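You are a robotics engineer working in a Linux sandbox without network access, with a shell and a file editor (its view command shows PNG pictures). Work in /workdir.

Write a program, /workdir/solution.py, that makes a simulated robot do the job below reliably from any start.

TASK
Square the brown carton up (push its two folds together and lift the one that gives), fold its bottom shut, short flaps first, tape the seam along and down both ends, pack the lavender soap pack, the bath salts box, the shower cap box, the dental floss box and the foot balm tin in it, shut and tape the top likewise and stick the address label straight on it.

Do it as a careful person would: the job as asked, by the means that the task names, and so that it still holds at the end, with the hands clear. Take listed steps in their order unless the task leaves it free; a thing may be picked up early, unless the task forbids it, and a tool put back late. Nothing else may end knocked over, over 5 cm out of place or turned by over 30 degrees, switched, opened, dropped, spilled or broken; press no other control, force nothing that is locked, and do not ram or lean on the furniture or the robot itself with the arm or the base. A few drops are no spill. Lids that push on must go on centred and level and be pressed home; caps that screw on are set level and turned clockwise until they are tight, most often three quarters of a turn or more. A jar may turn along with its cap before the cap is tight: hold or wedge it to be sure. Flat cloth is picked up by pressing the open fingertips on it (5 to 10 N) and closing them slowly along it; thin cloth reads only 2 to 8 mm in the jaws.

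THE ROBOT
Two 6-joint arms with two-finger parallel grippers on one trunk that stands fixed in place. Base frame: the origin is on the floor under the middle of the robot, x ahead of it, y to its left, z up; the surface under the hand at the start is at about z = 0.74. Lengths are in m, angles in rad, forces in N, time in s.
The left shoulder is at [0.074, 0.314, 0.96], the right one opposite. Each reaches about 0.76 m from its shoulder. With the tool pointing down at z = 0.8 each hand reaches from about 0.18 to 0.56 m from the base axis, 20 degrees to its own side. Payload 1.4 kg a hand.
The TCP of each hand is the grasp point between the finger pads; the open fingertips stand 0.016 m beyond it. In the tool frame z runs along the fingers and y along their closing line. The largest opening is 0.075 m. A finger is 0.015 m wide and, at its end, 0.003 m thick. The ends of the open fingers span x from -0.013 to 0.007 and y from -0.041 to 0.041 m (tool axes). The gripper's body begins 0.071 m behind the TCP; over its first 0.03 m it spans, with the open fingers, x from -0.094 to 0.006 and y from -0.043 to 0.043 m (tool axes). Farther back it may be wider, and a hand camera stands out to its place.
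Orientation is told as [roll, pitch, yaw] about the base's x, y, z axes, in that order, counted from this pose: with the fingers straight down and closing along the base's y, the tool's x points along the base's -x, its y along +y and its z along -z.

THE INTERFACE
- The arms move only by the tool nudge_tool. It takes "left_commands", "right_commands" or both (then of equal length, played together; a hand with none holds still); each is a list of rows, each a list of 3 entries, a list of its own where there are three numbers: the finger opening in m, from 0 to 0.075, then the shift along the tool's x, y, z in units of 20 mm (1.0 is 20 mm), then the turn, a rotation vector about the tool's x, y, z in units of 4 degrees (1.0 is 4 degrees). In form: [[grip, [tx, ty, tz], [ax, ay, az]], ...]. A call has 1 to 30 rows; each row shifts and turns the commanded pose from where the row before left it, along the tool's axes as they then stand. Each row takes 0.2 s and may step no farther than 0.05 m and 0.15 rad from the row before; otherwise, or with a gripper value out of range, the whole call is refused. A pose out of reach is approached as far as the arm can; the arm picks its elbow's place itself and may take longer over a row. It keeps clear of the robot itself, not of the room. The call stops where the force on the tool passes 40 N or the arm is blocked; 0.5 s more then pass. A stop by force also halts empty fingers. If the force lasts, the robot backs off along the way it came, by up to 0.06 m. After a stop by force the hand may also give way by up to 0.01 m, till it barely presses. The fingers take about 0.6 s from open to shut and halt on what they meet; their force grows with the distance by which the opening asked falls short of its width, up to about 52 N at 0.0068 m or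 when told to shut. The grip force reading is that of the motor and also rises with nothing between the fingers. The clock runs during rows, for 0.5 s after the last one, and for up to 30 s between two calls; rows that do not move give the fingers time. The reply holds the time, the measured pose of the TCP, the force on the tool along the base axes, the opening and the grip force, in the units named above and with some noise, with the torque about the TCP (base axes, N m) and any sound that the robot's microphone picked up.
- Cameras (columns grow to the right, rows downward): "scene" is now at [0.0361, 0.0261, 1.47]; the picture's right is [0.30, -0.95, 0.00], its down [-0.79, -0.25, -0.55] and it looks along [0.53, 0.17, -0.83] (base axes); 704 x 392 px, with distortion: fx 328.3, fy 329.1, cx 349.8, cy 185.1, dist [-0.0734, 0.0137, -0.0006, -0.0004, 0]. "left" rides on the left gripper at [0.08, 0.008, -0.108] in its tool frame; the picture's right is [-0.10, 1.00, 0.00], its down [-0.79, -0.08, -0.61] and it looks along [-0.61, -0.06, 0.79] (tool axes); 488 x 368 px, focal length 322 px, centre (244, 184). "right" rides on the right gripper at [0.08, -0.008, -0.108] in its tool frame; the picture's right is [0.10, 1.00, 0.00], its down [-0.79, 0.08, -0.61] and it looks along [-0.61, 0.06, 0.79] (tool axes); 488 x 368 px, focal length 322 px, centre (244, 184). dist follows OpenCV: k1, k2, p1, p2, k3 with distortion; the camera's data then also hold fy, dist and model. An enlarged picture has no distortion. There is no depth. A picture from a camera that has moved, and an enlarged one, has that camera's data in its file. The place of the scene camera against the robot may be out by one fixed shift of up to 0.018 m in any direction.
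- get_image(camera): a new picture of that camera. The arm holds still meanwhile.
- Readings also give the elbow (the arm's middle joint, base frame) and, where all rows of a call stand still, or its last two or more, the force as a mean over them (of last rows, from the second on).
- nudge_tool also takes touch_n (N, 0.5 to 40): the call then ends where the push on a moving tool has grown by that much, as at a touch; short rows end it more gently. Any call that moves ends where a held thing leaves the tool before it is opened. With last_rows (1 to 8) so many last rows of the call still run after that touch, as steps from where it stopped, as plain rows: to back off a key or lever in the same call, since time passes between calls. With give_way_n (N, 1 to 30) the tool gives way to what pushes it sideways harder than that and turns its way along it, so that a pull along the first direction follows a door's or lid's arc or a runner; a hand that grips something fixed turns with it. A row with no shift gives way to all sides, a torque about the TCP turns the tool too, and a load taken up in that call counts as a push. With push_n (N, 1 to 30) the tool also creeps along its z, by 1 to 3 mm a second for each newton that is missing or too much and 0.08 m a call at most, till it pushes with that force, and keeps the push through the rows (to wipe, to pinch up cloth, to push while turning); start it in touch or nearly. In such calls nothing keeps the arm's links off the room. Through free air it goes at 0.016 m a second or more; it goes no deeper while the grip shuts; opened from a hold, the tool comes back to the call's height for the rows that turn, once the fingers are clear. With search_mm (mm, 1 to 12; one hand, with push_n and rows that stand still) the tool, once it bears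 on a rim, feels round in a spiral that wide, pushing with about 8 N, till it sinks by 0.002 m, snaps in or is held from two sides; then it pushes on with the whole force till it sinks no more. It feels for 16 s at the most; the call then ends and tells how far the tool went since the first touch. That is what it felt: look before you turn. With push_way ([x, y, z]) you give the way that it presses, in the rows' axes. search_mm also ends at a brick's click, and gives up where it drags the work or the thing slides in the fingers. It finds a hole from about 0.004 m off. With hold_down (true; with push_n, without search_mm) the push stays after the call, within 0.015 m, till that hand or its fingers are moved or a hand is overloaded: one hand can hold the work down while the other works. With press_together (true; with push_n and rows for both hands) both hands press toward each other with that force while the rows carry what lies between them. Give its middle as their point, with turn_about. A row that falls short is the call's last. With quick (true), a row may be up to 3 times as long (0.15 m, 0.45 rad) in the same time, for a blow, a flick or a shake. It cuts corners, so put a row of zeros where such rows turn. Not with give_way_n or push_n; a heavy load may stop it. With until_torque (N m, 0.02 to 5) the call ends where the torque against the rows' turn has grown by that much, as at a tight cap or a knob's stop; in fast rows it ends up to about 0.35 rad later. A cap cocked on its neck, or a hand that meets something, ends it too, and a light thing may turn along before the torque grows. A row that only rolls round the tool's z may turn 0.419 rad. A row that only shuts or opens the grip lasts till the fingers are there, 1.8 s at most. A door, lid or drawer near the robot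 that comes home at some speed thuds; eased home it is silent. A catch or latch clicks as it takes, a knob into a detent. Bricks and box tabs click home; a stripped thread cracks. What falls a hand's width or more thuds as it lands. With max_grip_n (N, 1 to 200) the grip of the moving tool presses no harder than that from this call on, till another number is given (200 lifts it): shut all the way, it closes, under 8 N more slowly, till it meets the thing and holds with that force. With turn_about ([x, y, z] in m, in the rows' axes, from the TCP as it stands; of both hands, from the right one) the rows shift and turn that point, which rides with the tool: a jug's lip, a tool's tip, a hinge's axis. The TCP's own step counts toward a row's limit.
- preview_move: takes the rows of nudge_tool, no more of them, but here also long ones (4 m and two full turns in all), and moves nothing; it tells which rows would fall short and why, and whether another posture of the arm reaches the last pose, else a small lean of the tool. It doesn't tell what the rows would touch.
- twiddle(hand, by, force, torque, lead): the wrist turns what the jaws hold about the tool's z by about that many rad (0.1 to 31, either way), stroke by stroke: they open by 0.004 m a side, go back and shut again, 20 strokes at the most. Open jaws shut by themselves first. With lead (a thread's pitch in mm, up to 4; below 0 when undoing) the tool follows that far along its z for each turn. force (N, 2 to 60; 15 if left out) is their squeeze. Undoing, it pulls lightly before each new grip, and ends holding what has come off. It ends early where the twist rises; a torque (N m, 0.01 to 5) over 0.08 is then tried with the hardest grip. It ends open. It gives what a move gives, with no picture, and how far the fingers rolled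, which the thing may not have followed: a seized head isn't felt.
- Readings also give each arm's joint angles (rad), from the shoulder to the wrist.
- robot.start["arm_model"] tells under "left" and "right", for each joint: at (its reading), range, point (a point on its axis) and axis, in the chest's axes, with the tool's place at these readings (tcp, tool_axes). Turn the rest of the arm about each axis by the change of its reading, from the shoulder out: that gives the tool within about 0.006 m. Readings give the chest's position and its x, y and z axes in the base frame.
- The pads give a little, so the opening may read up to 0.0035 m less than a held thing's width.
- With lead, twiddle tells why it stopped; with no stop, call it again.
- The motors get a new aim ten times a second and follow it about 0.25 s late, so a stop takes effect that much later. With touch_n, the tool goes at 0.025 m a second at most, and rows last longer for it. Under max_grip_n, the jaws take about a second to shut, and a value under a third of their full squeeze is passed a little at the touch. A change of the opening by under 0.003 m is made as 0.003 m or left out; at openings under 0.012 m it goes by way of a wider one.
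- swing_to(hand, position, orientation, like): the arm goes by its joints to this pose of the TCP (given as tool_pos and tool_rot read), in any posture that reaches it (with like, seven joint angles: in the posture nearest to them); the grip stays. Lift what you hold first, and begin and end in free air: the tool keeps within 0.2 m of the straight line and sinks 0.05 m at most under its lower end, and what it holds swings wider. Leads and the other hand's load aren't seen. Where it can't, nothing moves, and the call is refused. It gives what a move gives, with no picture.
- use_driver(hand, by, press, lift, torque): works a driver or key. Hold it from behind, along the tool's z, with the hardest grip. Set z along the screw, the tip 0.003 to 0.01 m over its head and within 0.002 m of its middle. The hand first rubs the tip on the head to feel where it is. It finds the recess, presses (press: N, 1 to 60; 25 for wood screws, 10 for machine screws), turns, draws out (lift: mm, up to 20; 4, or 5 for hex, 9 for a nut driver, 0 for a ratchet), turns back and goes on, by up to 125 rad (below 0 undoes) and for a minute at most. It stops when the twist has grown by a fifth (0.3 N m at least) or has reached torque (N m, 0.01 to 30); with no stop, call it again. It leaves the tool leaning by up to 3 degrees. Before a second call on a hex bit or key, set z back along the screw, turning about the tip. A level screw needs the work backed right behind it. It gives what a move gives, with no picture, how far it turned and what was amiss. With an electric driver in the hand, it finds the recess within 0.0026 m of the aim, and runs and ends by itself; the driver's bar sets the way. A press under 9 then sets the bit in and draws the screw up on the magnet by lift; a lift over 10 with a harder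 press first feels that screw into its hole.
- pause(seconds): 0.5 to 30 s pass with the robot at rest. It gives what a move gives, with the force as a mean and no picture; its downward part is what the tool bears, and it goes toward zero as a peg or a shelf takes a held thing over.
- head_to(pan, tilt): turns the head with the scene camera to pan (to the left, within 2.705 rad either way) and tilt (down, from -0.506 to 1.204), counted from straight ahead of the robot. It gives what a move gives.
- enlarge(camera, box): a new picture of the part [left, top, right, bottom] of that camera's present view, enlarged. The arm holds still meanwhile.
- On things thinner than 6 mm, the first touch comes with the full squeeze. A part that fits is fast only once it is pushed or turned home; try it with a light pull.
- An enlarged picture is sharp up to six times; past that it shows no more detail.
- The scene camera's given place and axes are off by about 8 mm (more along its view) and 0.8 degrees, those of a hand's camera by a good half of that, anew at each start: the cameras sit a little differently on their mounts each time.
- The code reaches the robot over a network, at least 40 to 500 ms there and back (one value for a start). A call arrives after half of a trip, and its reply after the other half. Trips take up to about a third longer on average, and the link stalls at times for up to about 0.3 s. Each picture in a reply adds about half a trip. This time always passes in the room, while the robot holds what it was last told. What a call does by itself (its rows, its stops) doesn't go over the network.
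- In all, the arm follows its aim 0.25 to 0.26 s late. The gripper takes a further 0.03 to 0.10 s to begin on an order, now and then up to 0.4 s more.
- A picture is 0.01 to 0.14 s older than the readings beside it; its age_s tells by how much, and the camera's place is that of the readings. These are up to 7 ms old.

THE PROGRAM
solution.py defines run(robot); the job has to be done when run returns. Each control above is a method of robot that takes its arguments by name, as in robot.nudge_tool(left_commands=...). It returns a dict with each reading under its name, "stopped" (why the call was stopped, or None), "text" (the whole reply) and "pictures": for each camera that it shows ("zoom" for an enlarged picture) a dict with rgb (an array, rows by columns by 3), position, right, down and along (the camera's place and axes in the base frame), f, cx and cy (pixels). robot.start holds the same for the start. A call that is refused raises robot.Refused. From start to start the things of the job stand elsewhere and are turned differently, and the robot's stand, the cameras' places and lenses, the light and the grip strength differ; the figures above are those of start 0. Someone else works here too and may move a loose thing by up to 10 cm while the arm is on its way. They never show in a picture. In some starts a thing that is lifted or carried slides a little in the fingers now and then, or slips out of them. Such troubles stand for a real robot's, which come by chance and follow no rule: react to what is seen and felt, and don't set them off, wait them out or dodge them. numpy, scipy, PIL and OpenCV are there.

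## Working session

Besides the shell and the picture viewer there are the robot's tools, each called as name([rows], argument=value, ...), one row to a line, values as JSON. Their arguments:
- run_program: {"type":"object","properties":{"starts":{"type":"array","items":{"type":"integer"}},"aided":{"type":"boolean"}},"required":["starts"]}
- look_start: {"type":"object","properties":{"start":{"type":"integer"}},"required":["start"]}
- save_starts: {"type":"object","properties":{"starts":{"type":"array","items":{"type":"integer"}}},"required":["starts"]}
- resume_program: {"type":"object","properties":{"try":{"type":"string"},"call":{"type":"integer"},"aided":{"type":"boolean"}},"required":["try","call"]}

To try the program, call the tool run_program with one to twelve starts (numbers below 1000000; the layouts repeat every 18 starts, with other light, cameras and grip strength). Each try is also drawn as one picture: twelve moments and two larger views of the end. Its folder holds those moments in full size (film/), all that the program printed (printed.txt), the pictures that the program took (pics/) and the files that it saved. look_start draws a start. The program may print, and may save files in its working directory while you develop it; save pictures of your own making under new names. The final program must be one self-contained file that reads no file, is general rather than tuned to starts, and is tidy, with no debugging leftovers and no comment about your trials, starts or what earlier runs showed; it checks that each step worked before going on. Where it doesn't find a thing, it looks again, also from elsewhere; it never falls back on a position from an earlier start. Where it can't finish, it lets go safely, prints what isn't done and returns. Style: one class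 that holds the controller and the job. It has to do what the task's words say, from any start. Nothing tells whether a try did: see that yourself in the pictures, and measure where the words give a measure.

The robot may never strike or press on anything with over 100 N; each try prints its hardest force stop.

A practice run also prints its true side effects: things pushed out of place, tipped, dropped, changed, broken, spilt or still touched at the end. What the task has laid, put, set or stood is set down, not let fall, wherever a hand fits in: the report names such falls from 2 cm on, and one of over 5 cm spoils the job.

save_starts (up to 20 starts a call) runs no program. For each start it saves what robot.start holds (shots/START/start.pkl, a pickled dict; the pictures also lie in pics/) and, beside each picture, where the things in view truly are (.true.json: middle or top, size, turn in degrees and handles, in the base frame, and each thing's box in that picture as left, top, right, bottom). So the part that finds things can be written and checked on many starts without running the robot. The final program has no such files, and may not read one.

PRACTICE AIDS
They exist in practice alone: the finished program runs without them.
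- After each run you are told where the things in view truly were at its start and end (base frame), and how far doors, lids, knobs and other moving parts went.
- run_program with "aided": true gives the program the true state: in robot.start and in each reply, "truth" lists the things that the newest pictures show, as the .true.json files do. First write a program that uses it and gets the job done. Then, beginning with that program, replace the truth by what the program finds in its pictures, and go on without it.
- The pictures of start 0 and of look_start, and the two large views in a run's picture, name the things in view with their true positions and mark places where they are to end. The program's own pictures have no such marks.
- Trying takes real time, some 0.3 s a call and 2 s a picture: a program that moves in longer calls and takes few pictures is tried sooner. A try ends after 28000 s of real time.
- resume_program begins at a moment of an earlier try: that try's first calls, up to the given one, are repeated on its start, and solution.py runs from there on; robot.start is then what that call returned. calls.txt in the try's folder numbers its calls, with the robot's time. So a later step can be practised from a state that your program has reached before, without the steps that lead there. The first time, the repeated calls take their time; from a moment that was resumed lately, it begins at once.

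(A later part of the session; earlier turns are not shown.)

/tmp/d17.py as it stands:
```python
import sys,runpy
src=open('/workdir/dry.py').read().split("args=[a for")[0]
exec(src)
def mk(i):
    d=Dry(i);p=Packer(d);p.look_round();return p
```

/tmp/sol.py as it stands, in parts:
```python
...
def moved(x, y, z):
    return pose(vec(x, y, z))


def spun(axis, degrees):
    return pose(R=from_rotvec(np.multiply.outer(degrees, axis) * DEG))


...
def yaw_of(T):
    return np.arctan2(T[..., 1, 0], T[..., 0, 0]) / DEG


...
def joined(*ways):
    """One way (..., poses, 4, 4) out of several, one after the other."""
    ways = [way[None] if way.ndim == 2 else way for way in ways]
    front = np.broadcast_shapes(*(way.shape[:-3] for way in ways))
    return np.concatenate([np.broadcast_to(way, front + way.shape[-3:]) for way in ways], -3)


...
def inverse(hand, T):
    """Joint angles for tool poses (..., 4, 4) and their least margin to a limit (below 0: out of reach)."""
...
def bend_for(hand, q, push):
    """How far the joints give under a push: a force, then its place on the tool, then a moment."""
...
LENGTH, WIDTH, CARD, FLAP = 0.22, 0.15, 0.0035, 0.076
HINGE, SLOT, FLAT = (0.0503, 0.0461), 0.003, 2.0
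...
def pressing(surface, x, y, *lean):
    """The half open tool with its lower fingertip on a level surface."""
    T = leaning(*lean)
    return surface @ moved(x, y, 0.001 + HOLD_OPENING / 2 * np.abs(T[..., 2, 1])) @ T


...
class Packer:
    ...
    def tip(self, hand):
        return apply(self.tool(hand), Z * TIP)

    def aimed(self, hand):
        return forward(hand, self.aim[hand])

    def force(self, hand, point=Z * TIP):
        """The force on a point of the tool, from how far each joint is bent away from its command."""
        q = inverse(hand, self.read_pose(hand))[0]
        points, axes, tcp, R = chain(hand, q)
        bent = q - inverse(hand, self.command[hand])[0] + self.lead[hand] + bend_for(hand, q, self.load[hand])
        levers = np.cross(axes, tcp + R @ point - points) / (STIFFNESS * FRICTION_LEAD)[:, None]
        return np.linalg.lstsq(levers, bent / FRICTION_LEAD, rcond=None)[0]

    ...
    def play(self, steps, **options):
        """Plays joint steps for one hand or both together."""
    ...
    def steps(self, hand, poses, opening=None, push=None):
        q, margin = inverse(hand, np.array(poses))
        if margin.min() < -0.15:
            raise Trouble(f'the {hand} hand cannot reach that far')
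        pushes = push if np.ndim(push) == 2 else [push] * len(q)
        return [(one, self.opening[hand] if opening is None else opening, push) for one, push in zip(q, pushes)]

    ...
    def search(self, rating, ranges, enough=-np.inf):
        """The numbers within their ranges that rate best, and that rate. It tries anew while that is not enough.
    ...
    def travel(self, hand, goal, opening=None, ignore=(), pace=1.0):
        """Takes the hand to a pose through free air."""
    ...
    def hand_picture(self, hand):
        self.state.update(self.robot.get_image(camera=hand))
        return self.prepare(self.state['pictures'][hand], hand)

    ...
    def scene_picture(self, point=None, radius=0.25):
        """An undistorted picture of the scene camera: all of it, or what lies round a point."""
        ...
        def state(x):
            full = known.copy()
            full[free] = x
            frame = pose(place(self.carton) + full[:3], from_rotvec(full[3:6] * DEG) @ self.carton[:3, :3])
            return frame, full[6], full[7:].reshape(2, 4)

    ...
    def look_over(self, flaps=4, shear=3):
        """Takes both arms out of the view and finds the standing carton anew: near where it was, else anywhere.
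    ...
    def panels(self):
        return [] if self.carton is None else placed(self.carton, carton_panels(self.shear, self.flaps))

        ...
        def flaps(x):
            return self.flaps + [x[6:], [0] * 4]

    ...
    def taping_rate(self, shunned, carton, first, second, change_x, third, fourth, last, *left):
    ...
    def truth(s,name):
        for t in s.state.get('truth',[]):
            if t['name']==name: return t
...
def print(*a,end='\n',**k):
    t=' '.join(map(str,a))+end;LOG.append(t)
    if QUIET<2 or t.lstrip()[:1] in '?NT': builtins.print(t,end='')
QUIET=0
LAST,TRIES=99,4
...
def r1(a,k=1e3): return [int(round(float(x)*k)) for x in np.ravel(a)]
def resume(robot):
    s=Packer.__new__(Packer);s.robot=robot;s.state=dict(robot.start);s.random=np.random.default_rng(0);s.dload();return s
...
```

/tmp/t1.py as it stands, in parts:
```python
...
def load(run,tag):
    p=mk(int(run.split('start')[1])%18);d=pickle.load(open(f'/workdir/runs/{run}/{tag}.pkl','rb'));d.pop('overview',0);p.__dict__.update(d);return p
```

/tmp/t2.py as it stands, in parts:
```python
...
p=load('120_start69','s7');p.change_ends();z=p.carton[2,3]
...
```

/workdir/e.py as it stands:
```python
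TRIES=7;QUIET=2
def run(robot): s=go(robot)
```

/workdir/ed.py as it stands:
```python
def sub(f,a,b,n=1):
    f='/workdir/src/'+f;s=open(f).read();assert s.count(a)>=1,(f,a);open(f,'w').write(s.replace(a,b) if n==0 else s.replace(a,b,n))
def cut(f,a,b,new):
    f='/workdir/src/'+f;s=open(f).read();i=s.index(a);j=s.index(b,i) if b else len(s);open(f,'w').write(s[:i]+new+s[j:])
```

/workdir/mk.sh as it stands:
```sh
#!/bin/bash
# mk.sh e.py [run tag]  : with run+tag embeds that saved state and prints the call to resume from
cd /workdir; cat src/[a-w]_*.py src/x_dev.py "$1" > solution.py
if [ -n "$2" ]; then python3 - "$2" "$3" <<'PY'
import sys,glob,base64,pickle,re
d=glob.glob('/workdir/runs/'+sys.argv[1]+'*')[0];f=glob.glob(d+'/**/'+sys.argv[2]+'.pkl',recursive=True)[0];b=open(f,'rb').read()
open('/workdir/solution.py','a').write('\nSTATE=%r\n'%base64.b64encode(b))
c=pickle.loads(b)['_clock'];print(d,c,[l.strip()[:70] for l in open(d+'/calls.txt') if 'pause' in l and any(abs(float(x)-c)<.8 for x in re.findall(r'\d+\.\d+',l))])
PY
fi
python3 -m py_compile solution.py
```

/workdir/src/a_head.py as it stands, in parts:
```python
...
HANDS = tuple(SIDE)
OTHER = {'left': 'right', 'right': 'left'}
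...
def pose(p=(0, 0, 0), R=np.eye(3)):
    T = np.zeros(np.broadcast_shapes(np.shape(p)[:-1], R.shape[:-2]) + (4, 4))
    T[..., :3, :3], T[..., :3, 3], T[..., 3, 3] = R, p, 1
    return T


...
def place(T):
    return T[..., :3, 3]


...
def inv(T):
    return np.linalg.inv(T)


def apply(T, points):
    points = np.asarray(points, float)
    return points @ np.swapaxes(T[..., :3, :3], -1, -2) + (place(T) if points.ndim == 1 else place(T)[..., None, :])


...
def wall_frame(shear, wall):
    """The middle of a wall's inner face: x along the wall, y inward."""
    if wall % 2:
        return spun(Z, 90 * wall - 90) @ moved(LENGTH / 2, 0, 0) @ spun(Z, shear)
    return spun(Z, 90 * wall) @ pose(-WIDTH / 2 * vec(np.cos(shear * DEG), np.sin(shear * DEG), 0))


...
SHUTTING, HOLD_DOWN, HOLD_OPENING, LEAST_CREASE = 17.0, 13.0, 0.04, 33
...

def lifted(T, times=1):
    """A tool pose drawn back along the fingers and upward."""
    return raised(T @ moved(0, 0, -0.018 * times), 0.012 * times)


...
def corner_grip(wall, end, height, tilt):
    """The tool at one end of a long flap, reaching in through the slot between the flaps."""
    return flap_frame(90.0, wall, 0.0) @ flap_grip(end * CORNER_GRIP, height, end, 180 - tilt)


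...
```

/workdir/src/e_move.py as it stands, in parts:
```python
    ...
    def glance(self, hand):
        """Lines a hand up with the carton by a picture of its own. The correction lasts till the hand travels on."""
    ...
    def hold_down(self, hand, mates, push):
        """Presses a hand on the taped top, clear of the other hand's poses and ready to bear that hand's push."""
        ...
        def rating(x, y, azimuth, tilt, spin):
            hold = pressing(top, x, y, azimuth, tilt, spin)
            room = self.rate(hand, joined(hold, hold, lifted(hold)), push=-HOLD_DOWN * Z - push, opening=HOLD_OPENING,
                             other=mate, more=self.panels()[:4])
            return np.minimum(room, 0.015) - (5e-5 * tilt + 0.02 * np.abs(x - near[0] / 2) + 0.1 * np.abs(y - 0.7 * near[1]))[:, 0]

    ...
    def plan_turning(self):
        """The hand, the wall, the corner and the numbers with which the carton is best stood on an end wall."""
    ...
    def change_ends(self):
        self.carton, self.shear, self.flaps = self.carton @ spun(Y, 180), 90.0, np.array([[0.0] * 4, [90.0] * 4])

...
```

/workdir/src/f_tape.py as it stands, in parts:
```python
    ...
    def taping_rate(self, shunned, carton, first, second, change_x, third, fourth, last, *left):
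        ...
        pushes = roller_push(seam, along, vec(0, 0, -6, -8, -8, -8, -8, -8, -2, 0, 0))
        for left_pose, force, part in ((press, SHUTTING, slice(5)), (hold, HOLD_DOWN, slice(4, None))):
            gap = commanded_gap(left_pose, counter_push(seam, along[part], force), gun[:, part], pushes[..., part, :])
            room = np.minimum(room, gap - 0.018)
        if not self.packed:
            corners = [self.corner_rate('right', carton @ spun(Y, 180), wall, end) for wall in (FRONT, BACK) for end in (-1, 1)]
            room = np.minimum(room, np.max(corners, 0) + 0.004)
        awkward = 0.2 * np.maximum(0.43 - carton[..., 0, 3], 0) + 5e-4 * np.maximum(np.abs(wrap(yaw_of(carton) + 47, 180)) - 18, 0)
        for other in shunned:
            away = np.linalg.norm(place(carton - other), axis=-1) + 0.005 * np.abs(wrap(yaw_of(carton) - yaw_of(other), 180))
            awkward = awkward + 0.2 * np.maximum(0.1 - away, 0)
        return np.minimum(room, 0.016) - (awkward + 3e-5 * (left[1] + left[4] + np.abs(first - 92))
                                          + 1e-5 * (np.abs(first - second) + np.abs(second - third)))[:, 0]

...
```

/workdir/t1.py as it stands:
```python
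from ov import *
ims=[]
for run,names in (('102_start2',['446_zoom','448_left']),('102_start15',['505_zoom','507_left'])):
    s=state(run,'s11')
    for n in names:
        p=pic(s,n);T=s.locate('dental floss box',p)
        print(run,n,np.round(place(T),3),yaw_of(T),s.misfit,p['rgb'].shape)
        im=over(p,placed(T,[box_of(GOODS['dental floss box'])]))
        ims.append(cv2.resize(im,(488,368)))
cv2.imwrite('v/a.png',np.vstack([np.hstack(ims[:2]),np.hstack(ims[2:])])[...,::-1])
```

```bash
cd /workdir && cat /tmp/t1.py; sed -n '/def search/,/def demand/p' src/b_motion.py; sed -n '/def rate/,/def search/p' src/b_motion.py
```

```text
import os;os.environ['SOL']='/workdir/solution.py'
exec(open('/tmp/d17.py').read())
import pickle,io,contextlib,sys
def load(run,tag):
    p=mk(int(run.split('start')[1])%18);d=pickle.load(open(f'/workdir/runs/{run}/{tag}.pkl','rb'));d.pop('overview',0);p.__dict__.update(d);return p
    def search(self, rating, ranges, enough=-np.inf):
        """The numbers within their ranges that rate best, and that rate. It tries anew while that is not enough.

        Clouds of random trials move toward their best members and shrink; the worse half is dropped now and then.
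        """
        low, high = np.array(ranges, float).T
        best, best_rate = None, -np.inf

        def rated(trials):
            nonlocal best, best_rate
            numbers = low + trials.reshape(-1, len(low)) * (high - low)
            rates = rating(*numbers.T[..., None])
            if rates.max() > best_rate:
                best, best_rate = numbers[rates.argmax()], rates.max()
            return rates.reshape(trials.shape[:-1])

        for _ in range(3):
            trials = self.random.random((3, 192, len(low)))
            middles = np.vstack(trials)[np.argsort(-np.concatenate([rated(part) for part in trials]))[:12], None]
            spreads = np.full(middles.shape, 0.18)
            for k in range(6 + len(low)):
                size = 192 // len(middles)
                trials = np.clip(middles + spreads * self.random.normal(size=(len(middles), size, len(low))), 0, 1)
                rates = rated(trials)
                elite = np.take_along_axis(trials, np.argsort(-rates)[:, :size // 5, None], 1)
                weights = np.log((size // 5 + 0.5) / np.arange(1, size // 5 + 1))[None]
                weights /= weights.sum()
                spreads = np.sqrt(0.6 * spreads ** 2 + 0.4 * weights @ (elite - middles) ** 2)
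                middles = weights @ elite
                if (k + 1) % (2 + len(low) // 6) == 0:
                    kept = np.argsort(-rates.max(1))[:max(len(middles) // 2, 1)]
                    middles, spreads = middles[kept], spreads[kept]
            if best_rate >= enough:
                break
        return best, best_rate

    def demand(self, rate, purpose):
    def rate(self, hand, ways, ignore=('tips',), push=None, **options):
        """How much room each of some ways (..., poses, 4, 4) leaves: to obstacles, and to joint limits (a tenth)."""
        q, margin = inverse(hand, ways)
        room = np.minimum(margin / 10, self.clearance(hand, q, ignore, **options))
        if push is not None:
            q = q + bend_for(hand, q, push)
            limits = np.minimum(q - Q_MIN, Q_MAX - q).min(-1) / 10
            options.update(more=(), held=np.empty((0, 4)))
            room = np.minimum(np.minimum(room, limits), self.clearance(hand, q, set(self.room) - {'robot'}, **options))
        return room.min(-1)

    def free_space(self, points, ignore=()):
        """How far points (..., poses, n, 3) stay from the things on the table."""
        return np.min([block_distance(obstacle, points).min((-1, -2)) for name, blocks in self.room.items()
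                       for obstacle in blocks if name != 'table' and name not in ignore], 0)

    def search(self, rating, ranges, enough=-np.inf):
        def rated(trials):
            nonlocal best, best_rate
            numbers = low + trials.reshape(-1, len(low)) * (high - low)
            rates = rating(*numbers.T[..., None])
            if rates.max() > best_rate:
                best, best_rate = numbers[rates.argmax()], rates.max()
            return rates.reshape(trials.shape[:-1])

        for _ in range(3):
            trials = self.random.random((3, 192, len(low)))
            middles = np.vstack(trials)[np.argsort(-np.concatenate([rated(part) for part in trials]))[:12], None]
            spreads = np.full(middles.shape, 0.18)
            for k in range(6 + len(low)):
                size = 192 // len(middles)
                trials = np.clip(middles + spreads * self.random.normal(size=(len(middles), size, len(low))), 0, 1)
                rates = rated(trials)
                elite = np.take_along_axis(trials, np.argsort(-rates)[:, :size // 5, None], 1)
                weights = np.log((size // 5 + 0.5) / np.arange(1, size // 5 + 1))[None]
                weights /= weights.sum()
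                spreads = np.sqrt(0.6 * spreads ** 2 + 0.4 * weights @ (elite - middles) ** 2)
                middles = weights @ elite
                if (k + 1) % (2 + len(low) // 6) == 0:
                    kept = np.argsort(-rates.max(1))[:max(len(middles) // 2, 1)]
                    middles, spreads = middles[kept], spreads[kept]
            if best_rate >= enough:
                break
        return best, best_rate

    def demand(self, rate, purpose):
        if rate < -0.006 - 0.001 * self.failures:
            raise Trouble(f'there is no room to {purpose}')

    def way_out(self, hand, q, ignore):
        """Joint angles that lead as directly as can be from a tight place to where there is room."""
        way = [q]
        while len(way) < 7 and (room := self.clearance(hand, way[-1], ignore)) < 0.03:
            trials = way[-1] + vec(0.015, 0.03, 0.045)[:, None, None] * unit(self.random.normal(size=(400, 6))) / SWEEPS
            within = np.minimum(trials - Q_MIN, Q_MAX - trials).min(-1) > 0.02
            gains = (self.clearance(hand, trials, ignore) - room) * within / vec(1, 2, 3)[:, None]
            best = gains.min(0).argmax()
            if gains[:, best].min() < 0.0008:
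                break
            way.append(trials[-1, best])
        return way

    def plan(self, hand, start, goal, ignore=(), gap=0.025):
        """A way through joint space that keeps clear of everything (two trees grown toward each other)."""
        ends = np.array([start, goal])
        end_gaps = np.minimum(self.clearance(hand, ends, ignore), gap) - 0.002

        def free(a, b):
            count = int(np.abs((b - a) * SWEEPS).max() / 0.02) + 2
            q = np.linspace(a, b, count)
            away = np.abs((q[:, None] - ends) * SWEEPS).max(-1)
            needed = np.minimum((end_gaps + 0.08 * away).min(-1), gap)
            return all((self.clearance(hand, q[i::3], ignore) >= needed[i::3]).all() for i in range(min(3, count)))

        if free(start, goal):
            return [start, goal]
        trees = [([start], [None]), ([goal], [None])]
        low = np.maximum(ends.min(0) - 0.9, Q_MIN + vec(.1, .1, .5, .1, .1, .1))
        high = np.minimum(ends.max(0) + 0.9, Q_MAX - 0.1)

        def nearest(tree, q):
            return int(np.linalg.norm((np.array(tree[0]) - q) * SWEEPS, axis=1).argmin())

        def branch(tree, i):
            return [] if i is None else branch(tree, tree[1][i]) + [tree[0][i]]

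        for attempt in range(1500):
            tree, mate = trees[attempt % 2], trees[1 - attempt % 2]
            wish = self.random.uniform(low, high)
            i = nearest(tree, wish)
            reach = wish - tree[0][i]
            new = tree[0][i] + reach * min(1, self.random.uniform(0.05, 0.4) / np.linalg.norm(reach * SWEEPS))
            if not free(tree[0][i], new):
                continue
            tree[0].append(new)
            tree[1].append(i)
            j = nearest(mate, new)
            if free(new, mate[0][j]):
                way = branch(tree, len(tree[0]) - 1) + branch(mate, j)[::-1]
                way = way[::-1] if attempt % 2 else way
                for _ in range(25):
                    if len(way) > 2:
                        a, b = sorted(self.random.choice(len(way) - 1, 2, replace=False))
                        p, q = (way[k] + (way[k + 1] - way[k]) * self.random.random() for k in (a, b))
                        if free(p, q):
                            way = way[:a + 1] + [p, q] + way[b + 1:]
                return way
        if gap < 0.005:
            raise Trouble(f'there is no free way for the {hand} arm')
        return self.plan(hand, start, goal, ignore, gap / 2)

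    def travel(self, hand, goal, opening=None, ignore=(), pace=1.0):
        """Takes the hand to a pose through free air."""
        q, margin = inverse(hand, goal)
        if margin < -0.1:
            raise Trouble(f'the {hand} hand cannot reach that far')
        q, opening = np.clip(q, Q_MIN + 0.02, Q_MAX - 0.02), self.opening[hand] if opening is None else opening
        self.trim(hand, np.zeros(6))
        for _ in range(3):
            self.opening[hand] = max(opening, self.opening[hand])
            self.room['carton'] = self.panels()
            try:
                out, back = self.way_out(hand, self.aim[hand], ignore), self.way_out(hand, q, ignore)
                way = out[:-1] + self.plan(hand, out[-1], back[-1], ignore) + back[-2::-1]
            finally:
                del self.room['carton']
            fine = np.vstack([np.linspace(a, b, 40) for a, b in zip(way, way[1:])])
            _, _, tcp, R = chain(hand, fine)
            rows = np.r_[0, np.cumsum(np.maximum(np.linalg.norm(np.diff(tcp, axis=0), axis=1) / 0.04,
                                                 np.linalg.norm(np.diff(R, axis=0), axis=(1, 2)) / 0.18))] / pace
            marks = rows[-1] - np.r_[np.linspace(rows[-1], 1, int(rows[-1]) + 1)[1:], 0.4, 0.1, 0]
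            path = np.column_stack([np.interp(marks, rows, column) for column in fine.T])
            self.play({hand: [(one, opening, None) for one in path]})
            miss = np.abs((self.joints(hand) - q) / FRICTION_LEAD).max()
            print('~', r1((self.joints(hand) - q) / FRICTION_LEAD, 1), end='') if miss > 2.5 else 0
            if miss < 9:
                if miss > 3.5:
                    with suppress(self.robot.Refused):
                        self.synchronise(hand)
                    print('~~', r1((self.joints(hand) - q) / FRICTION_LEAD, 1), end='')
                return
            print('?desync', hand, r1(self.joints(hand) - q))
            self.restart(hand)
            self.synchronise(hand)
        raise Trouble(f'the {hand} arm does not follow its command')
```

```bash
cd /workdir && cat > /tmp/b.py <<'E'
exec(open('/tmp/t1.py').read())
import numpy as np,re,time
from functools import partial
G=load('125_start102','s6').taping_rate.__func__.__globals__
for run in sys.argv[1:]:
  for tag,n in(('s7',6),('s17',16)):
    try: p=load(run,tag)
    except Exception as e: continue
    if tag=='s7': p.packed=[]
    p.flaps[0]=[45,90,45,90]
    out=[]
    for lim in(90,43,38):
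        def rating(*c):
            blade=np.degrees(np.arcsin(np.abs(np.sin(np.radians(c[-2]))*np.sin(np.radians(c[-1])))))[:,0]
            return p.taping_rate([],p.carton,*c)-0.003*np.maximum(blade-lim,0)
        c,r=p.search(rating,G['TAPING_RANGES'],0.005)
        out.append('%d %s'%(r*1e3,np.round(c[-4:]*[1e3,1,1,1]).astype(int)))
    print(run,tag,np.round(p.carton[:2,3],2),round(G['yaw_of'](p.carton)),*out,flush=True)
E
(python3 /tmp/b.py 125_start102 125_start93 125_start104 125_start91 125_start94 > /tmp/b1.txt 2>&1 & python3 /tmp/b.py 125_start103 125_start97 125_start98 125_start105 125_start107 > /tmp/b2.txt 2>&1; wait); cat /tmp/b1.txt /tmp/b2.txt | cut -c1-170
```

```text
125_start104 s7 [ 0.44 -0.2 ] 146 3 [-70 -78  38 186] 3 [-81 -77  38 179] 3 [-77 -84  38 190]
125_start104 s17 [ 0.42 -0.22] -48 9 [-66 -63  48 151] 9 [-64 -59  50 138] 9 [-66 -63  48 145]
125_start91 s7 [ 0.43 -0.21] 145 8 [-71 -72  43 160] 8 [-63 -76  42 167] 8 [-60 -73  41 172]
125_start91 s17 [ 0.44 -0.22] -49 13 [-58 -55  52 110] 12 [-66 -56  49 120] 9 [-69 -64  44 165]
125_start94 s7 [ 0.46 -0.13] 151 13 [-50 -57  51 114] 13 [-57 -65  50 129] 13 [-59 -65  50 130]
125_start94 s17 [ 0.48 -0.05] -31 12 [-65 -56  51 120] 12 [-56 -56  51 123] 12 [-74 -63  49 142]
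125_start103 s7 [ 0.42 -0.2 ] 145 11 [-46 -59  52 108] 11 [-50 -63  49 117] 11 [-52 -65  49 127]
125_start103 s17 [ 0.46 -0.1 ] -33 6 [-75 -55  51 130] 6 [-81 -55  49 127] 6 [-77 -54  51 140]
125_start97 s7 [ 0.46 -0.09] 149 13 [  6 -62  46 118] 13 [-49 -64  49 125] 13 [-68 -84  43 180]
125_start97 s17 [ 0.43 -0.18] 124 12 [-64 -53  52 114] 11 [-78 -56  51 129] 12 [-79 -57  52 132]
125_start98 s7 [ 0.48 -0.12] 154 11 [-53 -58  51 117] 11 [-71 -68  48 155] 11 [-70 -75  47 166]
125_start98 s17 [ 0.49 -0.1 ] 149 12 [-76 -59  51 135] 11 [-81 -56  53 130] 12 [-75 -59  50 132]
125_start105 s7 [ 0.49 -0.05] 151 13 [-49 -64  47 120] 13 [  6 -57  46 117] 13 [-66 -76  44 172]
125_start105 s17 [ 0.48 -0.05] -36 13 [-46 -65  50 121] 13 [-13 -65  46 135] 13 [-69 -79  46 171]
125_start107 s7 [ 0.44 -0.11] 153 -9 [-68 -67  20  87] -9 [-67 -63  20  95] -9 [-62 -65  20  88]
125_start107 s17 [ 0.47 -0.06] -31 5 [-76 -46  55 150] 5 [-75 -46  55 152] 5 [-75 -46  55 151]
```

```bash
cd /workdir && cat > /tmp/p.py <<'E'
from ed import *
sub('a_head.py','''def lifted(T, times=1):''','''def edgewise(T):
    """How much a pressing finger is like a blade. That digs into card and takes it along when it leaves."""
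    return np.maximum(np.abs(T[..., 2, 1]) - 0.57, 0)


def lifted(T, times=1):''')
sub('f_tape.py','''        for other in shunned:''','''        awkward = awkward + 0.06 * edgewise(hold)
        for other in shunned:''')
sub('e_move.py','''            return np.minimum(room, 0.015) - (5e-5 * tilt + 0.02 * np.abs(x - near[0] / 2) + 0.1 * np.abs(y - 0.7 * near[1]))[:, 0]''',
'''            away = 0.02 * np.abs(x - near[0] / 2) + 0.1 * np.abs(y - 0.7 * near[1])
            return np.minimum(room, 0.015) - (5e-5 * tilt + 0.06 * edgewise(hold) + away)[:, 0]''')
E
PYTHONPATH=. python3 /tmp/p.py
cat > e_t.py <<'E'
TRIES=4;QUIET=1;LAST=7
def run(robot):
    s=resume(robot);s.failures=0;s.dfirst=7;s.change_ends();s.look_over(2,0)
    def show(tag,pic=True):
        if pic: s.scene_picture(place(s.carton),.24)
        T={t['name'][13:].split()[0]:t['now'] for t in s.state['truth'] if 'now' in t and ('top' in t['name'] or 'wall' in t['name'])};c=s.truth('brown carton')
        print(tag,T,r1(c['centre']) if c else '',c and c['yaw'],*[f"{h[0]}{r1(apply(inv(s.carton),s.tip(h)))}F{r1(s.force(h)@s.carton[:3,:3],1)}".replace(' ','') for h in HANDS])
    show('start')
    rate,hand,wall,end,choice=s.plan_turning();mate=OTHER[hand]
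    hold, outward = corner_grip(wall, end, *choice[:2]), (s.carton @ wall_frame(90.0, wall))[:3, 0] * end
    s.travel(hand, pose(.045*outward) @ s.carton @ hold, 0.028)
    s.hold_down(mate, pose(np.outer([.045,0,0],outward)) @ s.carton @ hold, -3.5*outward);show('held')
    inward=(s.carton @ wall_frame(90.0, wall))[:3, 1];base=s.aimed(mate)
    s.glance(hand)
    def go(gap,f,sway):
        s.play({hand: s.steps(hand, [pose(gap*outward) @ s.carton @ hold]*2, push=-f*outward),mate: s.steps(mate, [pose(.003*sway*inward)@base]*2, push=sway*inward+f*outward - HOLD_DOWN * Z)})
        s.hand_picture(hand);show(f'gap {gap} f {f} sway {sway}',False)
    for gap,f in((.035,0),(.025,0),(.02,.7),(.015,1.4),(.01,2.1)): go(gap,f,1.5)
    for sway in(.7,0,-.7,-1.5,-2.2,0): go(.01,2.1,sway)
    for gap,f in((.005,2.8),(0,3.5)): go(gap,f,0)
E
./mk.sh e_t.py 125_start90 s7
```

```text
/workdir/runs/125_start90 652.7 ['310 652.7 s pause']
```

resume_program(try="125_start90", call=310, aided=true)

```text
start 90: the program ran to its end; ended at 703 s after 34 calls; force stops 0; side effects: pc carton right top is still touched; pc carton front bottom is still touched; picture: runs/126_start90/film.png
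truly, at the start (base frame, m): lavender soap pack middle [0.359, 0.228, 0.754], turned 113.0 degrees; brown carton inside top [0.49, 0.038, 0.818], turned -108.0 degrees; bath salts box middle [0.518, 0.205, 0.759], turned 156.0 degrees; shower cap box middle [0.473, 0.339, 0.751], turned -20.0 degrees; dental floss box middle [0.552, 0.435, 0.75], turned 173.0 degrees; foot balm tin middle [0.433, 0.469, 0.752], turned 113.0 degrees; brown carton back bottom flap middle [0.401, -0.091, 0.751], turned to 0.0 degrees (shut 90.0, open 0.0); brown carton front bottom flap middle [0.447, 0.051, 0.742], turned to 0.0 degrees (shut 90.0, open 0.0); brown carton back wall middle [0.486, -0.119, 0.751], turned to 178.0 degrees (shut 90.0, open 0.0); brown carton left bottom flap middle [0.462, 0.084, 0.748], turned to 0.0 degrees (shut 90.0, open 0.0); brown carton left wall middle [0.543, 0.057, 0.748], turned to 2.0 degrees (shut 90.0, open 0.0); wall lamp plug middle [0.597, 0.612, 1.122], turned -90.0 degrees; brown carton back top flap middle [0.57, -0.146, 0.751], turned to 0.0 degrees (shut 90.0, open 0.0); brown carton front top flap middle [0.616, -0.003, 0.742], turned to 0.0 degrees (shut 90.0, open 0.0); blue tape gun middle [0.476, -0.358, 0.769], turned 10.0 degrees; brown carton left top flap middle [0.624, 0.031, 0.748], turned to 0.0 degrees (shut 90.0, open 0.0)
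truly, at the end (base frame, m): brown carton middle [0.528, -0.016, 0.866], turned 146.0 degrees; lavender soap pack middle [0.359, 0.228, 0.754], turned 113.0 degrees; bath salts box middle [0.518, 0.205, 0.759], turned 156.0 degrees; shower cap box middle [0.473, 0.339, 0.751], turned -20.0 degrees; dental floss box middle [0.552, 0.435, 0.75], turned 173.0 degrees; foot balm tin middle [0.433, 0.469, 0.752], turned 113.0 degrees; address label middle [0.709, -0.209, 0.815], turned -85.0 degrees; brown carton front bottom flap middle [0.507, -0.047, 0.917], turned to 90.4 degrees (shut 90.0, open 0.0); brown carton left bottom flap middle [0.544, -0.118, 0.911], turned to 92.7 degrees (shut 90.0, open 0.0); brown carton right top flap middle [0.402, -0.023, 0.785], turned to 23.6 degrees (shut 90.0, open 0.0); brown carton front top flap middle [0.528, -0.016, 0.778], turned to 0.4 degrees (shut 90.0, open 0.0); brown carton left wall middle [0.574, -0.141, 0.866], turned to 87.5 degrees (shut 90.0, open 0.0); brown carton back bottom flap middle [0.458, -0.107, 0.917], turned to 90.3 degrees (shut 90.0, open 0.0); brown carton right wall middle [0.39, -0.014, 0.866], turned to 87.5 degrees (shut 90.0, open 0.0); brown carton right bottom flap middle [0.421, -0.037, 0.911], turned to 93.4 degrees (shut 90.0, open 0.0); brown carton back wall middle [0.436, -0.139, 0.866], turned to 92.5 degrees (shut 90.0, open 0.0)
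truly, parts that move: brown carton back bottom flap turns from 90 (shut) to 0 (open) degrees: 0 at the start, -72.7 to 90.4 on the way, 90.3 at the end; brown carton front bottom flap turns from 90 (shut) to 0 (open) degrees: 0 at the start, -10.7 to 90.4 on the way, 90.4 at the end; brown carton back wall turns from 90 (shut) to 0 (open) degrees: 178 at the start, 45 to 178 on the way, 92.5 at the end; brown carton left bottom flap turns from 90 (shut) to 0 (open) degrees: 0 at the start, 0 to 153.9 on the way, 92.7 at the end; brown carton left wall turns from 90 (shut) to 0 (open) degrees: 2 at the start, 2 to 135 on the way, 87.5 at the end; brown carton back top flap turns from 90 (shut) to 0 (open) degrees: 0 at the start, -0.2 to 1.9 on the way, 1.8 at the end; brown carton front top flap turns from 90 (shut) to 0 (open) degrees: 0 at the start, -1.1 to 3 on the way, 0.4 at the end; brown carton left top flap turns from 90 (shut) to 0 (open) degrees: 0 at the start, -0.1 to 0 on the way, -0.1 at the end
67,-286,-133]F[0,0,1]w39.4 r[7,405,-135]F[0,0,0]w59.9 C[528,-16,866]y146t90 RBF=93.4 
start {'back': 1.8, 'left': 87.5} [528, -16, 866] 146.0 l[-467,-286,-133]F[0,0,1] r[7,405,-135]F[0,0,0]
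!hold [ 0.07  0.06  4.72 36.58 57.57] [11]
held {'right': 87.5, 'left': 87.5, 'front': 0.3, 'back': 92.5} [528, -16, 866] 146.0 l[63,-55,-59]F[-1,0,-13] r[-133,-75,93]F[0,0,0]
!glance right [0, -1, -1] [0, 0, 0, 0] [9, 78]
!ripple 7(9) -70(0) 6(3) 1(3)
gap 0.035 f 0 sway 1.5 {'right': 87.5, 'left': 87.5, 'front': -0.6, 'back': 92.5} [527, -17, 866] 146.0 l[63,-53,-58]F[-1,-2,-13] r[-122,-72,99]F[1,0,0]
gap 0.025 f 0 sway 1.5 {'right': 87.5, 'left': 87.5, 'front': -0.6, 'back': 92.5} [527, -17, 866] 146.0 l[63,-52,-58]F[-1,-2,-13] r[-115,-75,97]F[0,0,0]
gap 0.02 f 0.7 sway 1.5 {'right': 87.5, 'left': 87.5, 'front': -0.6, 'back': 92.5} [527, -17, 866] 146.0 l[63,-52,-58]F[0,-2,-13] r[-114,-76,98]F[-2,-1,-1]
gap 0.015 f 1.4 sway 1.5 {'right': 87.5, 'left': 87.5, 'front': -0.9, 'back': 92.5} [527, -17, 866] 146.0 l[62,-52,-58]F[1,-2,-13] r[-110,-76,99]F[-3,0,-1]
gap 0.01 f 2.1 sway 1.5 {'right': 87.5, 'left': 87.5, 'front': -1.1, 'back': 92.5} [527, -17, 866] 146.0 l[62,-52,-58]F[2,-2,-12] r[-106,-75,99]F[-4,0,-1]
gap 0.01 f 2.1 sway 0.7 {'right': 87.5, 'left': 87.5, 'front': -1.0, 'back': 92.5} [527, -17, 866] 146.0 l[62,-52,-58]F[2,-1,-12] r[-106,-75,100]F[-4,0,-1]
gap 0.01 f 2.1 sway 0 {'right': 87.5, 'left': 87.5, 'front': -0.1, 'back': 92.5} [528, -16, 866] 146.0 l[62,-54,-57]F[2,0,-12] r[-106,-75,100]F[-4,0,-1]
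gap 0.01 f 2.1 sway -0.7 {'right': 87.5, 'left': 87.5, 'front': 1.0, 'back': 92.5} [529, -15, 866] 146.0 l[62,-56,-58]F[2,1,-12] r[-106,-75,100]F[-4,0,-1]
MOVED brown carton [4, 5, 0, 1, 2] 
gap 0.01 f 2.1 sway -1.5 {'right': 87.5, 'left': 87.5, 'front': 3.0, 'back': 92.5} [531, -12, 866] 146.0 l[62,-61,-57]F[2,1,-12] r[-106,-75,100]F[-4,0,-1]
gap 0.01 f 2.1 sway -2.2 {'right': 87.5, 'left': 87.5, 'front': 3.0} [533, -9, 866] 146.0 l[62,-67,-58]F[1,2,-13] r[-106,-75,100]F[-4,0,-1]
MOVED brown carton [-3, -4, 0, 0, 0] 
gap 0.01 f 2.1 sway 0 {'right': 87.5, 'left': 87.5, 'front': 0.5, 'back': 92.5} [528, -16, 866] 146.0 l[62,-55,-58]F[2,0,-13] r[-106,-75,100]F[-4,0,-1]
gap 0.005 f 2.8 sway 0 {'right': 87.5, 'left': 87.5, 'front': 0.5, 'back': 92.5} [528, -16, 866] 146.0 l[62,-55,-58]F[2,0,-13] r[-102,-75,102]F[-5,0,0]
gap 0 f 3.5 sway 0 {'right': 87.5, 'front': 0.4, 'left': 87.5, 'back': 92.5} [528, -16, 866] 146.0 l[62,-55,-58]F[3,0,-13] r[-94,-74,103]F[-5,0,0]
```

```bash
cd /workdir && sed -i "s/ and ('top' in t\['name'\] or 'wall' in t\['name'\])/ and 'top' in t['name']/; s/for sway in(.7,0,-.7,-1.5,-2.2,0): go(.01,2.1,sway)/pass/; s/(.01,2.1)): go(gap,f,1.5)/(.01,2.1),(.005,2.8),(0,3.5)): go(gap,f,1.5)/; s/for gap,f in((.005,2.8),(0,3.5)): go(gap,f,0)/go(0,3.5,0)/" e_t.py && ./mk.sh e_t.py 125_start90 s7
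```

```text
/workdir/runs/125_start90 652.7 ['310 652.7 s pause']
```

resume_program(try="125_start90", call=310, aided=true)

```text
start 90: the program ran to its end; ended at 695 s after 24 calls; force stops 0; side effects: pc carton right top is still touched; pc carton front bottom is still touched; picture: runs/127_start90/film.png
truly, at the start (base frame, m): lavender soap pack middle [0.359, 0.228, 0.754], turned 113.0 degrees; brown carton inside top [0.49, 0.038, 0.818], turned -108.0 degrees; bath salts box middle [0.518, 0.205, 0.759], turned 156.0 degrees; shower cap box middle [0.473, 0.339, 0.751], turned -20.0 degrees; dental floss box middle [0.552, 0.435, 0.75], turned 173.0 degrees; foot balm tin middle [0.433, 0.469, 0.752], turned 113.0 degrees; brown carton back bottom flap middle [0.401, -0.091, 0.751], turned to 0.0 degrees (shut 90.0, open 0.0); brown carton front bottom flap middle [0.447, 0.051, 0.742], turned to 0.0 degrees (shut 90.0, open 0.0); brown carton back wall middle [0.486, -0.119, 0.751], turned to 178.0 degrees (shut 90.0, open 0.0); brown carton left bottom flap middle [0.462, 0.084, 0.748], turned to 0.0 degrees (shut 90.0, open 0.0); brown carton left wall middle [0.543, 0.057, 0.748], turned to 2.0 degrees (shut 90.0, open 0.0); wall lamp plug middle [0.597, 0.612, 1.122], turned -90.0 degrees; brown carton back top flap middle [0.57, -0.146, 0.751], turned to 0.0 degrees (shut 90.0, open 0.0); brown carton front top flap middle [0.616, -0.003, 0.742], turned to 0.0 degrees (shut 90.0, open 0.0); blue tape gun middle [0.476, -0.358, 0.769], turned 10.0 degrees; brown carton left top flap middle [0.624, 0.031, 0.748], turned to 0.0 degrees (shut 90.0, open 0.0)
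truly, at the end (base frame, m): brown carton middle [0.527, -0.017, 0.866], turned 145.0 degrees; lavender soap pack middle [0.359, 0.228, 0.754], turned 113.0 degrees; bath salts box middle [0.518, 0.205, 0.759], turned 156.0 degrees; shower cap box middle [0.473, 0.339, 0.751], turned -20.0 degrees; dental floss box middle [0.552, 0.435, 0.75], turned 173.0 degrees; foot balm tin middle [0.433, 0.469, 0.752], turned 113.0 degrees; address label middle [0.709, -0.209, 0.815], turned -85.0 degrees; brown carton front bottom flap middle [0.506, -0.049, 0.917], turned to 90.4 degrees (shut 90.0, open 0.0); brown carton right bottom flap middle [0.42, -0.038, 0.911], turned to 93.4 degrees (shut 90.0, open 0.0); brown carton right top flap middle [0.401, -0.024, 0.784], turned to 21.8 degrees (shut 90.0, open 0.0); brown carton back bottom flap middle [0.457, -0.109, 0.917], turned to 90.3 degrees (shut 90.0, open 0.0); brown carton front top flap middle [0.528, -0.017, 0.778], turned to -0.7 degrees (shut 90.0, open 0.0); brown carton right wall middle [0.389, -0.015, 0.866], turned to 87.5 degrees (shut 90.0, open 0.0); brown carton left bottom flap middle [0.543, -0.119, 0.911], turned to 92.7 degrees (shut 90.0, open 0.0); brown carton back wall middle [0.435, -0.14, 0.867], turned to 92.5 degrees (shut 90.0, open 0.0); brown carton left wall middle [0.573, -0.142, 0.867], turned to 87.5 degrees (shut 90.0, open 0.0)
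truly, parts that move: brown carton back bottom flap turns from 90 (shut) to 0 (open) degrees: 0 at the start, 0 to 90.3 on the way, 90.3 at the end; brown carton front bottom flap turns from 90 (shut) to 0 (open) degrees: 0 at the start, 0 to 90.4 on the way, 90.4 at the end; brown carton back wall turns from 90 (shut) to 0 (open) degrees: 178 at the start, 92.5 to 178 on the way, 92.5 at the end; brown carton left bottom flap turns from 90 (shut) to 0 (open) degrees: 0 at the start, 0 to 92.8 on the way, 92.7 at the end; brown carton left wall turns from 90 (shut) to 0 (open) degrees: 2 at the start, 2 to 87.5 on the way, 87.5 at the end; brown carton back top flap turns from 90 (shut) to 0 (open) degrees: 0 at the start, 0 to 1.8 on the way, 1.8 at the end; brown carton front top flap turns from 90 (shut) to 0 (open) degrees: 0 at the start, -1.3 to 0.1 on the way, -0.7 at the end; brown carton left top flap turns from 90 (shut) to 0 (open) degrees: 0 at the start, 0 to 0 on the way, 0 at the end
!survey [473, -81, 866] [-34, 90] [0, 0, 2, -1, 90, 90, 90, 90] [81] front [516, -17, 866]
!ripple -11(5) 21(2) 24(6) 64(9)
!survey [473, -81, 866] [-34, 90] [0, 0, 2, -1, 90, 90, 90, 90] [81] front [516, -17, 866]
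!ripple -11(5) 21(2) 0(6) 64(10)
seen l[-467,-286,-133]F[0,0,1]w39.4 r[8,405,-135]F[0,0,0]w59.9 C[528,-16,866]y146t90 RBF=93.4 
start {'back': 1.8} [528, -16, 866] 146.0 l[-467,-286,-133]F[0,0,1] r[8,405,-135]F[0,0,0]
!hold [ -0.03   0.06  21.19  23.51 -77.77] [13]
held {'right': 0.5} [528, -16, 866] 146.0 l[-35,-54,-56]F[0,0,-11] r[-132,-75,93]F[0,0,0]
!glance right [1, -1, -1] [0, 0, 0, 0] [8, 86]
!ripple 7(8) -70(0) 6(2) 1(3)
gap 0.035 f 0 sway 1.5 {'right': 0.5, 'front': -0.4} [528, -17, 866] 146.0 l[-35,-52,-56]F[0,-2,-11] r[-122,-73,98]F[1,0,1]
gap 0.025 f 0 sway 1.5 {'right': 3.3, 'front': -0.5} [527, -17, 866] 146.0 l[-35,-52,-56]F[0,-2,-11] r[-115,-74,98]F[0,0,0]
gap 0.02 f 0.7 sway 1.5 {'right': 3.3, 'front': -0.7} [527, -17, 866] 146.0 l[-35,-52,-56]F[1,-2,-11] r[-114,-75,98]F[-2,1,-1]
gap 0.015 f 1.4 sway 1.5 {'right': 8.4, 'front': -1.0} [527, -17, 866] 146.0 l[-36,-52,-56]F[1,-2,-11] r[-109,-76,99]F[-3,0,-1]
gap 0.01 f 2.1 sway 1.5 {'right': 11.6, 'front': -1.1} [527, -17, 866] 146.0 l[-36,-51,-56]F[1,-2,-12] r[-106,-76,100]F[-4,0,-1]
gap 0.005 f 2.8 sway 1.5 {'right': 13.8, 'front': -1.2} [527, -18, 866] 146.0 l[-36,-51,-56]F[2,-2,-12] r[-103,-76,102]F[-5,0,-1]
gap 0 f 3.5 sway 1.5 {'right': 18.9, 'front': -1.3} [527, -18, 866] 145.0 l[-36,-51,-56]F[3,-2,-12] r[-97,-76,103]F[-6,0,0]
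gap 0 f 3.5 sway 0 {'right': 21.8, 'front': -0.7} [527, -17, 866] 145.0 l[-37,-53,-56]F[3,0,-13] r[-95,-75,103]F[-5,0,0]
```

```bash
cd /workdir && ls runs/125_start90 runs/125_start90/film; ls runs/125_start90/pics | tail -8; ls runs/125_start90/pics | grep '^360'; grep -c . runs/125_start90/printed.txt; tail -5 runs/125_start90/printed.txt | cut -c1-300
```

```text
runs/125_start90:
calls.txt
film
film.png
log.txt
pics
printed.txt
s1.pkl
s2.pkl
s3.pkl
s4.pkl
s5.pkl
s6.pkl
s7.pkl
solution.py

runs/125_start90/film:
00_0s.png
01_35s.png
02_63s.png
03_101s.png
04_130s.png
05_214s.png
06_282s.png
07_403s.png
08_526s.png
09_750s.png
10_952s.png
11_1107s.png
471_zoom.json
471_zoom.png
481_zoom.json
481_zoom.png
489_right.json
489_right.png
497_zoom.json
497_zoom.png
360_right.json
360_right.png
7
? step 7 the flap is not between the fingers turn_over:2123 stand_on_end:2070 check_flap:1887
? step 7 the flap is not between the fingers turn_over:2123 stand_on_end:2070 check_flap:1887
? step 7 the flap is not between the fingers turn_over:2123 stand_on_end:2070 check_flap:1887
? step 7 the arm was stopped: stopped in row 9 (left hand): the arm was blocked (hand on something outside); the commanded pose is now the measured one turn_over:2123 stand_on_end:2062 play:789
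? step 7 the flap is not between the fingers turn_over:2123 stand_on_end:2070 check_flap:1887
```

```bash
cd /workdir && cat > /tmp/b.py <<'E'
exec(open('/tmp/t1.py').read())
import numpy as np,re,time
G=load('125_start102','s6').taping_rate.__func__.__globals__;globals().update({k:v for k,v in G.items() if not k.startswith('_') and k not in('load','print','sys')})
for run in sys.argv[1:]:
    s=load(run,'s7');s.change_ends();s.failures=0
    rate,hand,wall,end,choice=s.plan_turning()
    hold, outward = corner_grip(wall, end, *choice[:2]), (s.carton @ wall_frame(90.0, wall))[:3, 0] * end
    mates=pose(np.outer([.045,0,0],outward))@s.carton@hold;push=-5*outward;hand=OTHER[hand]
    top = s.carton @ spun(X, 180) @ moved(0, 0, HINGE[0] + CARD / 2)
    mate, near = inverse(OTHER[hand], mates)[0], apply(inv(top), place(mates[-1]))
    mate[1] += bend_for(OTHER[hand], mate[1], push);out=[]
    for F,sp in((13,lambda v:v*180),(22,lambda v:180*(v>0))):
        def rating(x, y, azimuth, tilt, spin):
            hold = pressing(top, x, y, azimuth, tilt, sp(spin))
            room = s.rate(hand, joined(hold, hold, lifted(hold)), push=-F * Z - push, opening=.02,other=mate, more=s.panels()[:4])
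            away = 0.02 * np.abs(x - near[0] / 2) + 0.1 * np.abs(y - 0.7 * near[1])
            return np.minimum(room, 0.015) - (5e-5 * tilt + 0.06 * edgewise(hold) + away)[:, 0]
        c,r=s.search(rating, [(-0.08, 0.08), (-0.055, 0.055), (-180, 180), (0, 55), (-1, 1)], 0.005)
        out.append('%d %s'%(r*1e3,np.round(c*[1e3,1e3,1,1,180]).astype(int)))
    print(run,int(rate*1e3),np.round(s.carton[:2,3],2),round(yaw_of(s.carton)),*out,flush=True)
E
./mk.sh e.py; (python3 /tmp/b.py 125_start101 125_start90 125_start104 125_start91 125_start94 120_start69 120_start71 120_start67 > /tmp/b1.txt 2>&1 & python3 /tmp/b.py 125_start103 125_start97 125_start98 125_start105 125_start107 120_start72 120_start74 120_start81 > /tmp/b2.txt 2>&1; wait); cat /tmp/b1.txt /tmp/b2.txt | cut -c1-170
```

```text
Traceback (most recent call last):
  File "/tmp/b.py", line 5, in <module>
    s=load(run,'s7');s.change_ends();s.failures=0
  File "<string>", line 5, in load
  File "<string>", line 5, in mk
  File "<string>", line 17, in __init__
TypeError: a bytes-like object is required, not 'str'
Traceback (most recent call last):
  File "/tmp/b.py", line 5, in <module>
    s=load(run,'s7');s.change_ends();s.failures=0
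  File "<string>", line 5, in load
  File "<string>", line 5, in mk
  File "<string>", line 17, in __init__
TypeError: a bytes-like object is required, not 'str'
```

```bash
cd /workdir && cat > /tmp/t2.py <<'E'
import sys
_N={};exec(open('/tmp/t1.py').read(),_N);load=_N['load']
_G=load('125_start102','s6').taping_rate.__func__.__globals__
globals().update({k:v for k,v in _G.items() if not k.startswith('_') and k not in('load','print','sys')})
E
sed -i '1s/.*/exec(open("\/tmp\/t2.py").read())/; 3d' /tmp/b.py; (python3 /tmp/b.py 125_start101 125_start90 125_start104 125_start91 125_start94 120_start69 120_start71 120_start67 > /tmp/b1.txt 2>&1 & python3 /tmp/b.py 125_start103 125_start97 125_start98 125_start105 125_start107 120_start72 120_start74 120_start81 > /tmp/b2.txt 2>&1; wait); cat /tmp/b1.txt /tmp/b2.txt | cut -c1-170
```

```text
125_start101 6 [ 0.44 -0.21] -35 10 [ 39  55 -45  53 135] -19 [ -7  48 -65  54 -97]
125_start90 5 [ 0.47 -0.08] -34 11 [-37  35   8  20 -87] 1 [ 37  55 -56  52 -43]
125_start104 2 [ 0.44 -0.2 ] -34 5 [ 63  55 -38  55  -4] -14 [ 17  43 -62  55 -31]
125_start91 5 [ 0.43 -0.21] -35 11 [-24  55 -67  49 146] -14 [   5   29  -64   55 -141]
125_start94 4 [ 0.46 -0.13] -29 9 [ 76  55 -29  48  -9] 0 [ 80  52 -47  55 -34]
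120_start69 6 [ 0.5  -0.06] -35 13 [-41 -52 -57  33 129] 6 [-11   5 -47  38 -67]
120_start71 6 [ 0.4  -0.26] -47 4 [ 21  55 -43  55 136] -22 [-70  55 -66  32  45]
120_start67 4 [ 0.44 -0.21] -35 11 [-16  55 -62  49 145] -18 [ 14  30 -57  54 -74]
125_start103 6 [ 0.42 -0.2 ] -35 12 [-36  55 -68  47 130] -13 [ 22  36 -61  54 -55]
125_start97 6 [ 0.46 -0.09] -31 10 [68 55 10 32 69] 9 [  73   54  -55   55 -114]
125_start98 6 [ 0.48 -0.12] -26 10 [ 62  55 -40  49   7] 0 [ 80  49 -48  55 -80]
125_start105 1 [ 0.49 -0.05] -29 11 [-43 -37 -57  29 125] 9 [ -55  -23  -79   55 -143]
125_start107 6 [ 0.44 -0.11] -27 12 [-26  55 -59  31  85] 10 [  76   54  -50   46 -166]
120_start72 6 [ 0.48 -0.11] -34 10 [ 53  54 -51  55 -24] -5 [ 17  49 -59  55 -63]
120_start74 6 [ 0.46 -0.01] -22 12 [ -5  52 -28  20  20] 11 [ 55  55 -49  35 -58]
120_start81 6 [ 0.44 -0.2 ] -51 0 [-56  55 -54  54 133] -24 [-47  51 -55  39  50]
```

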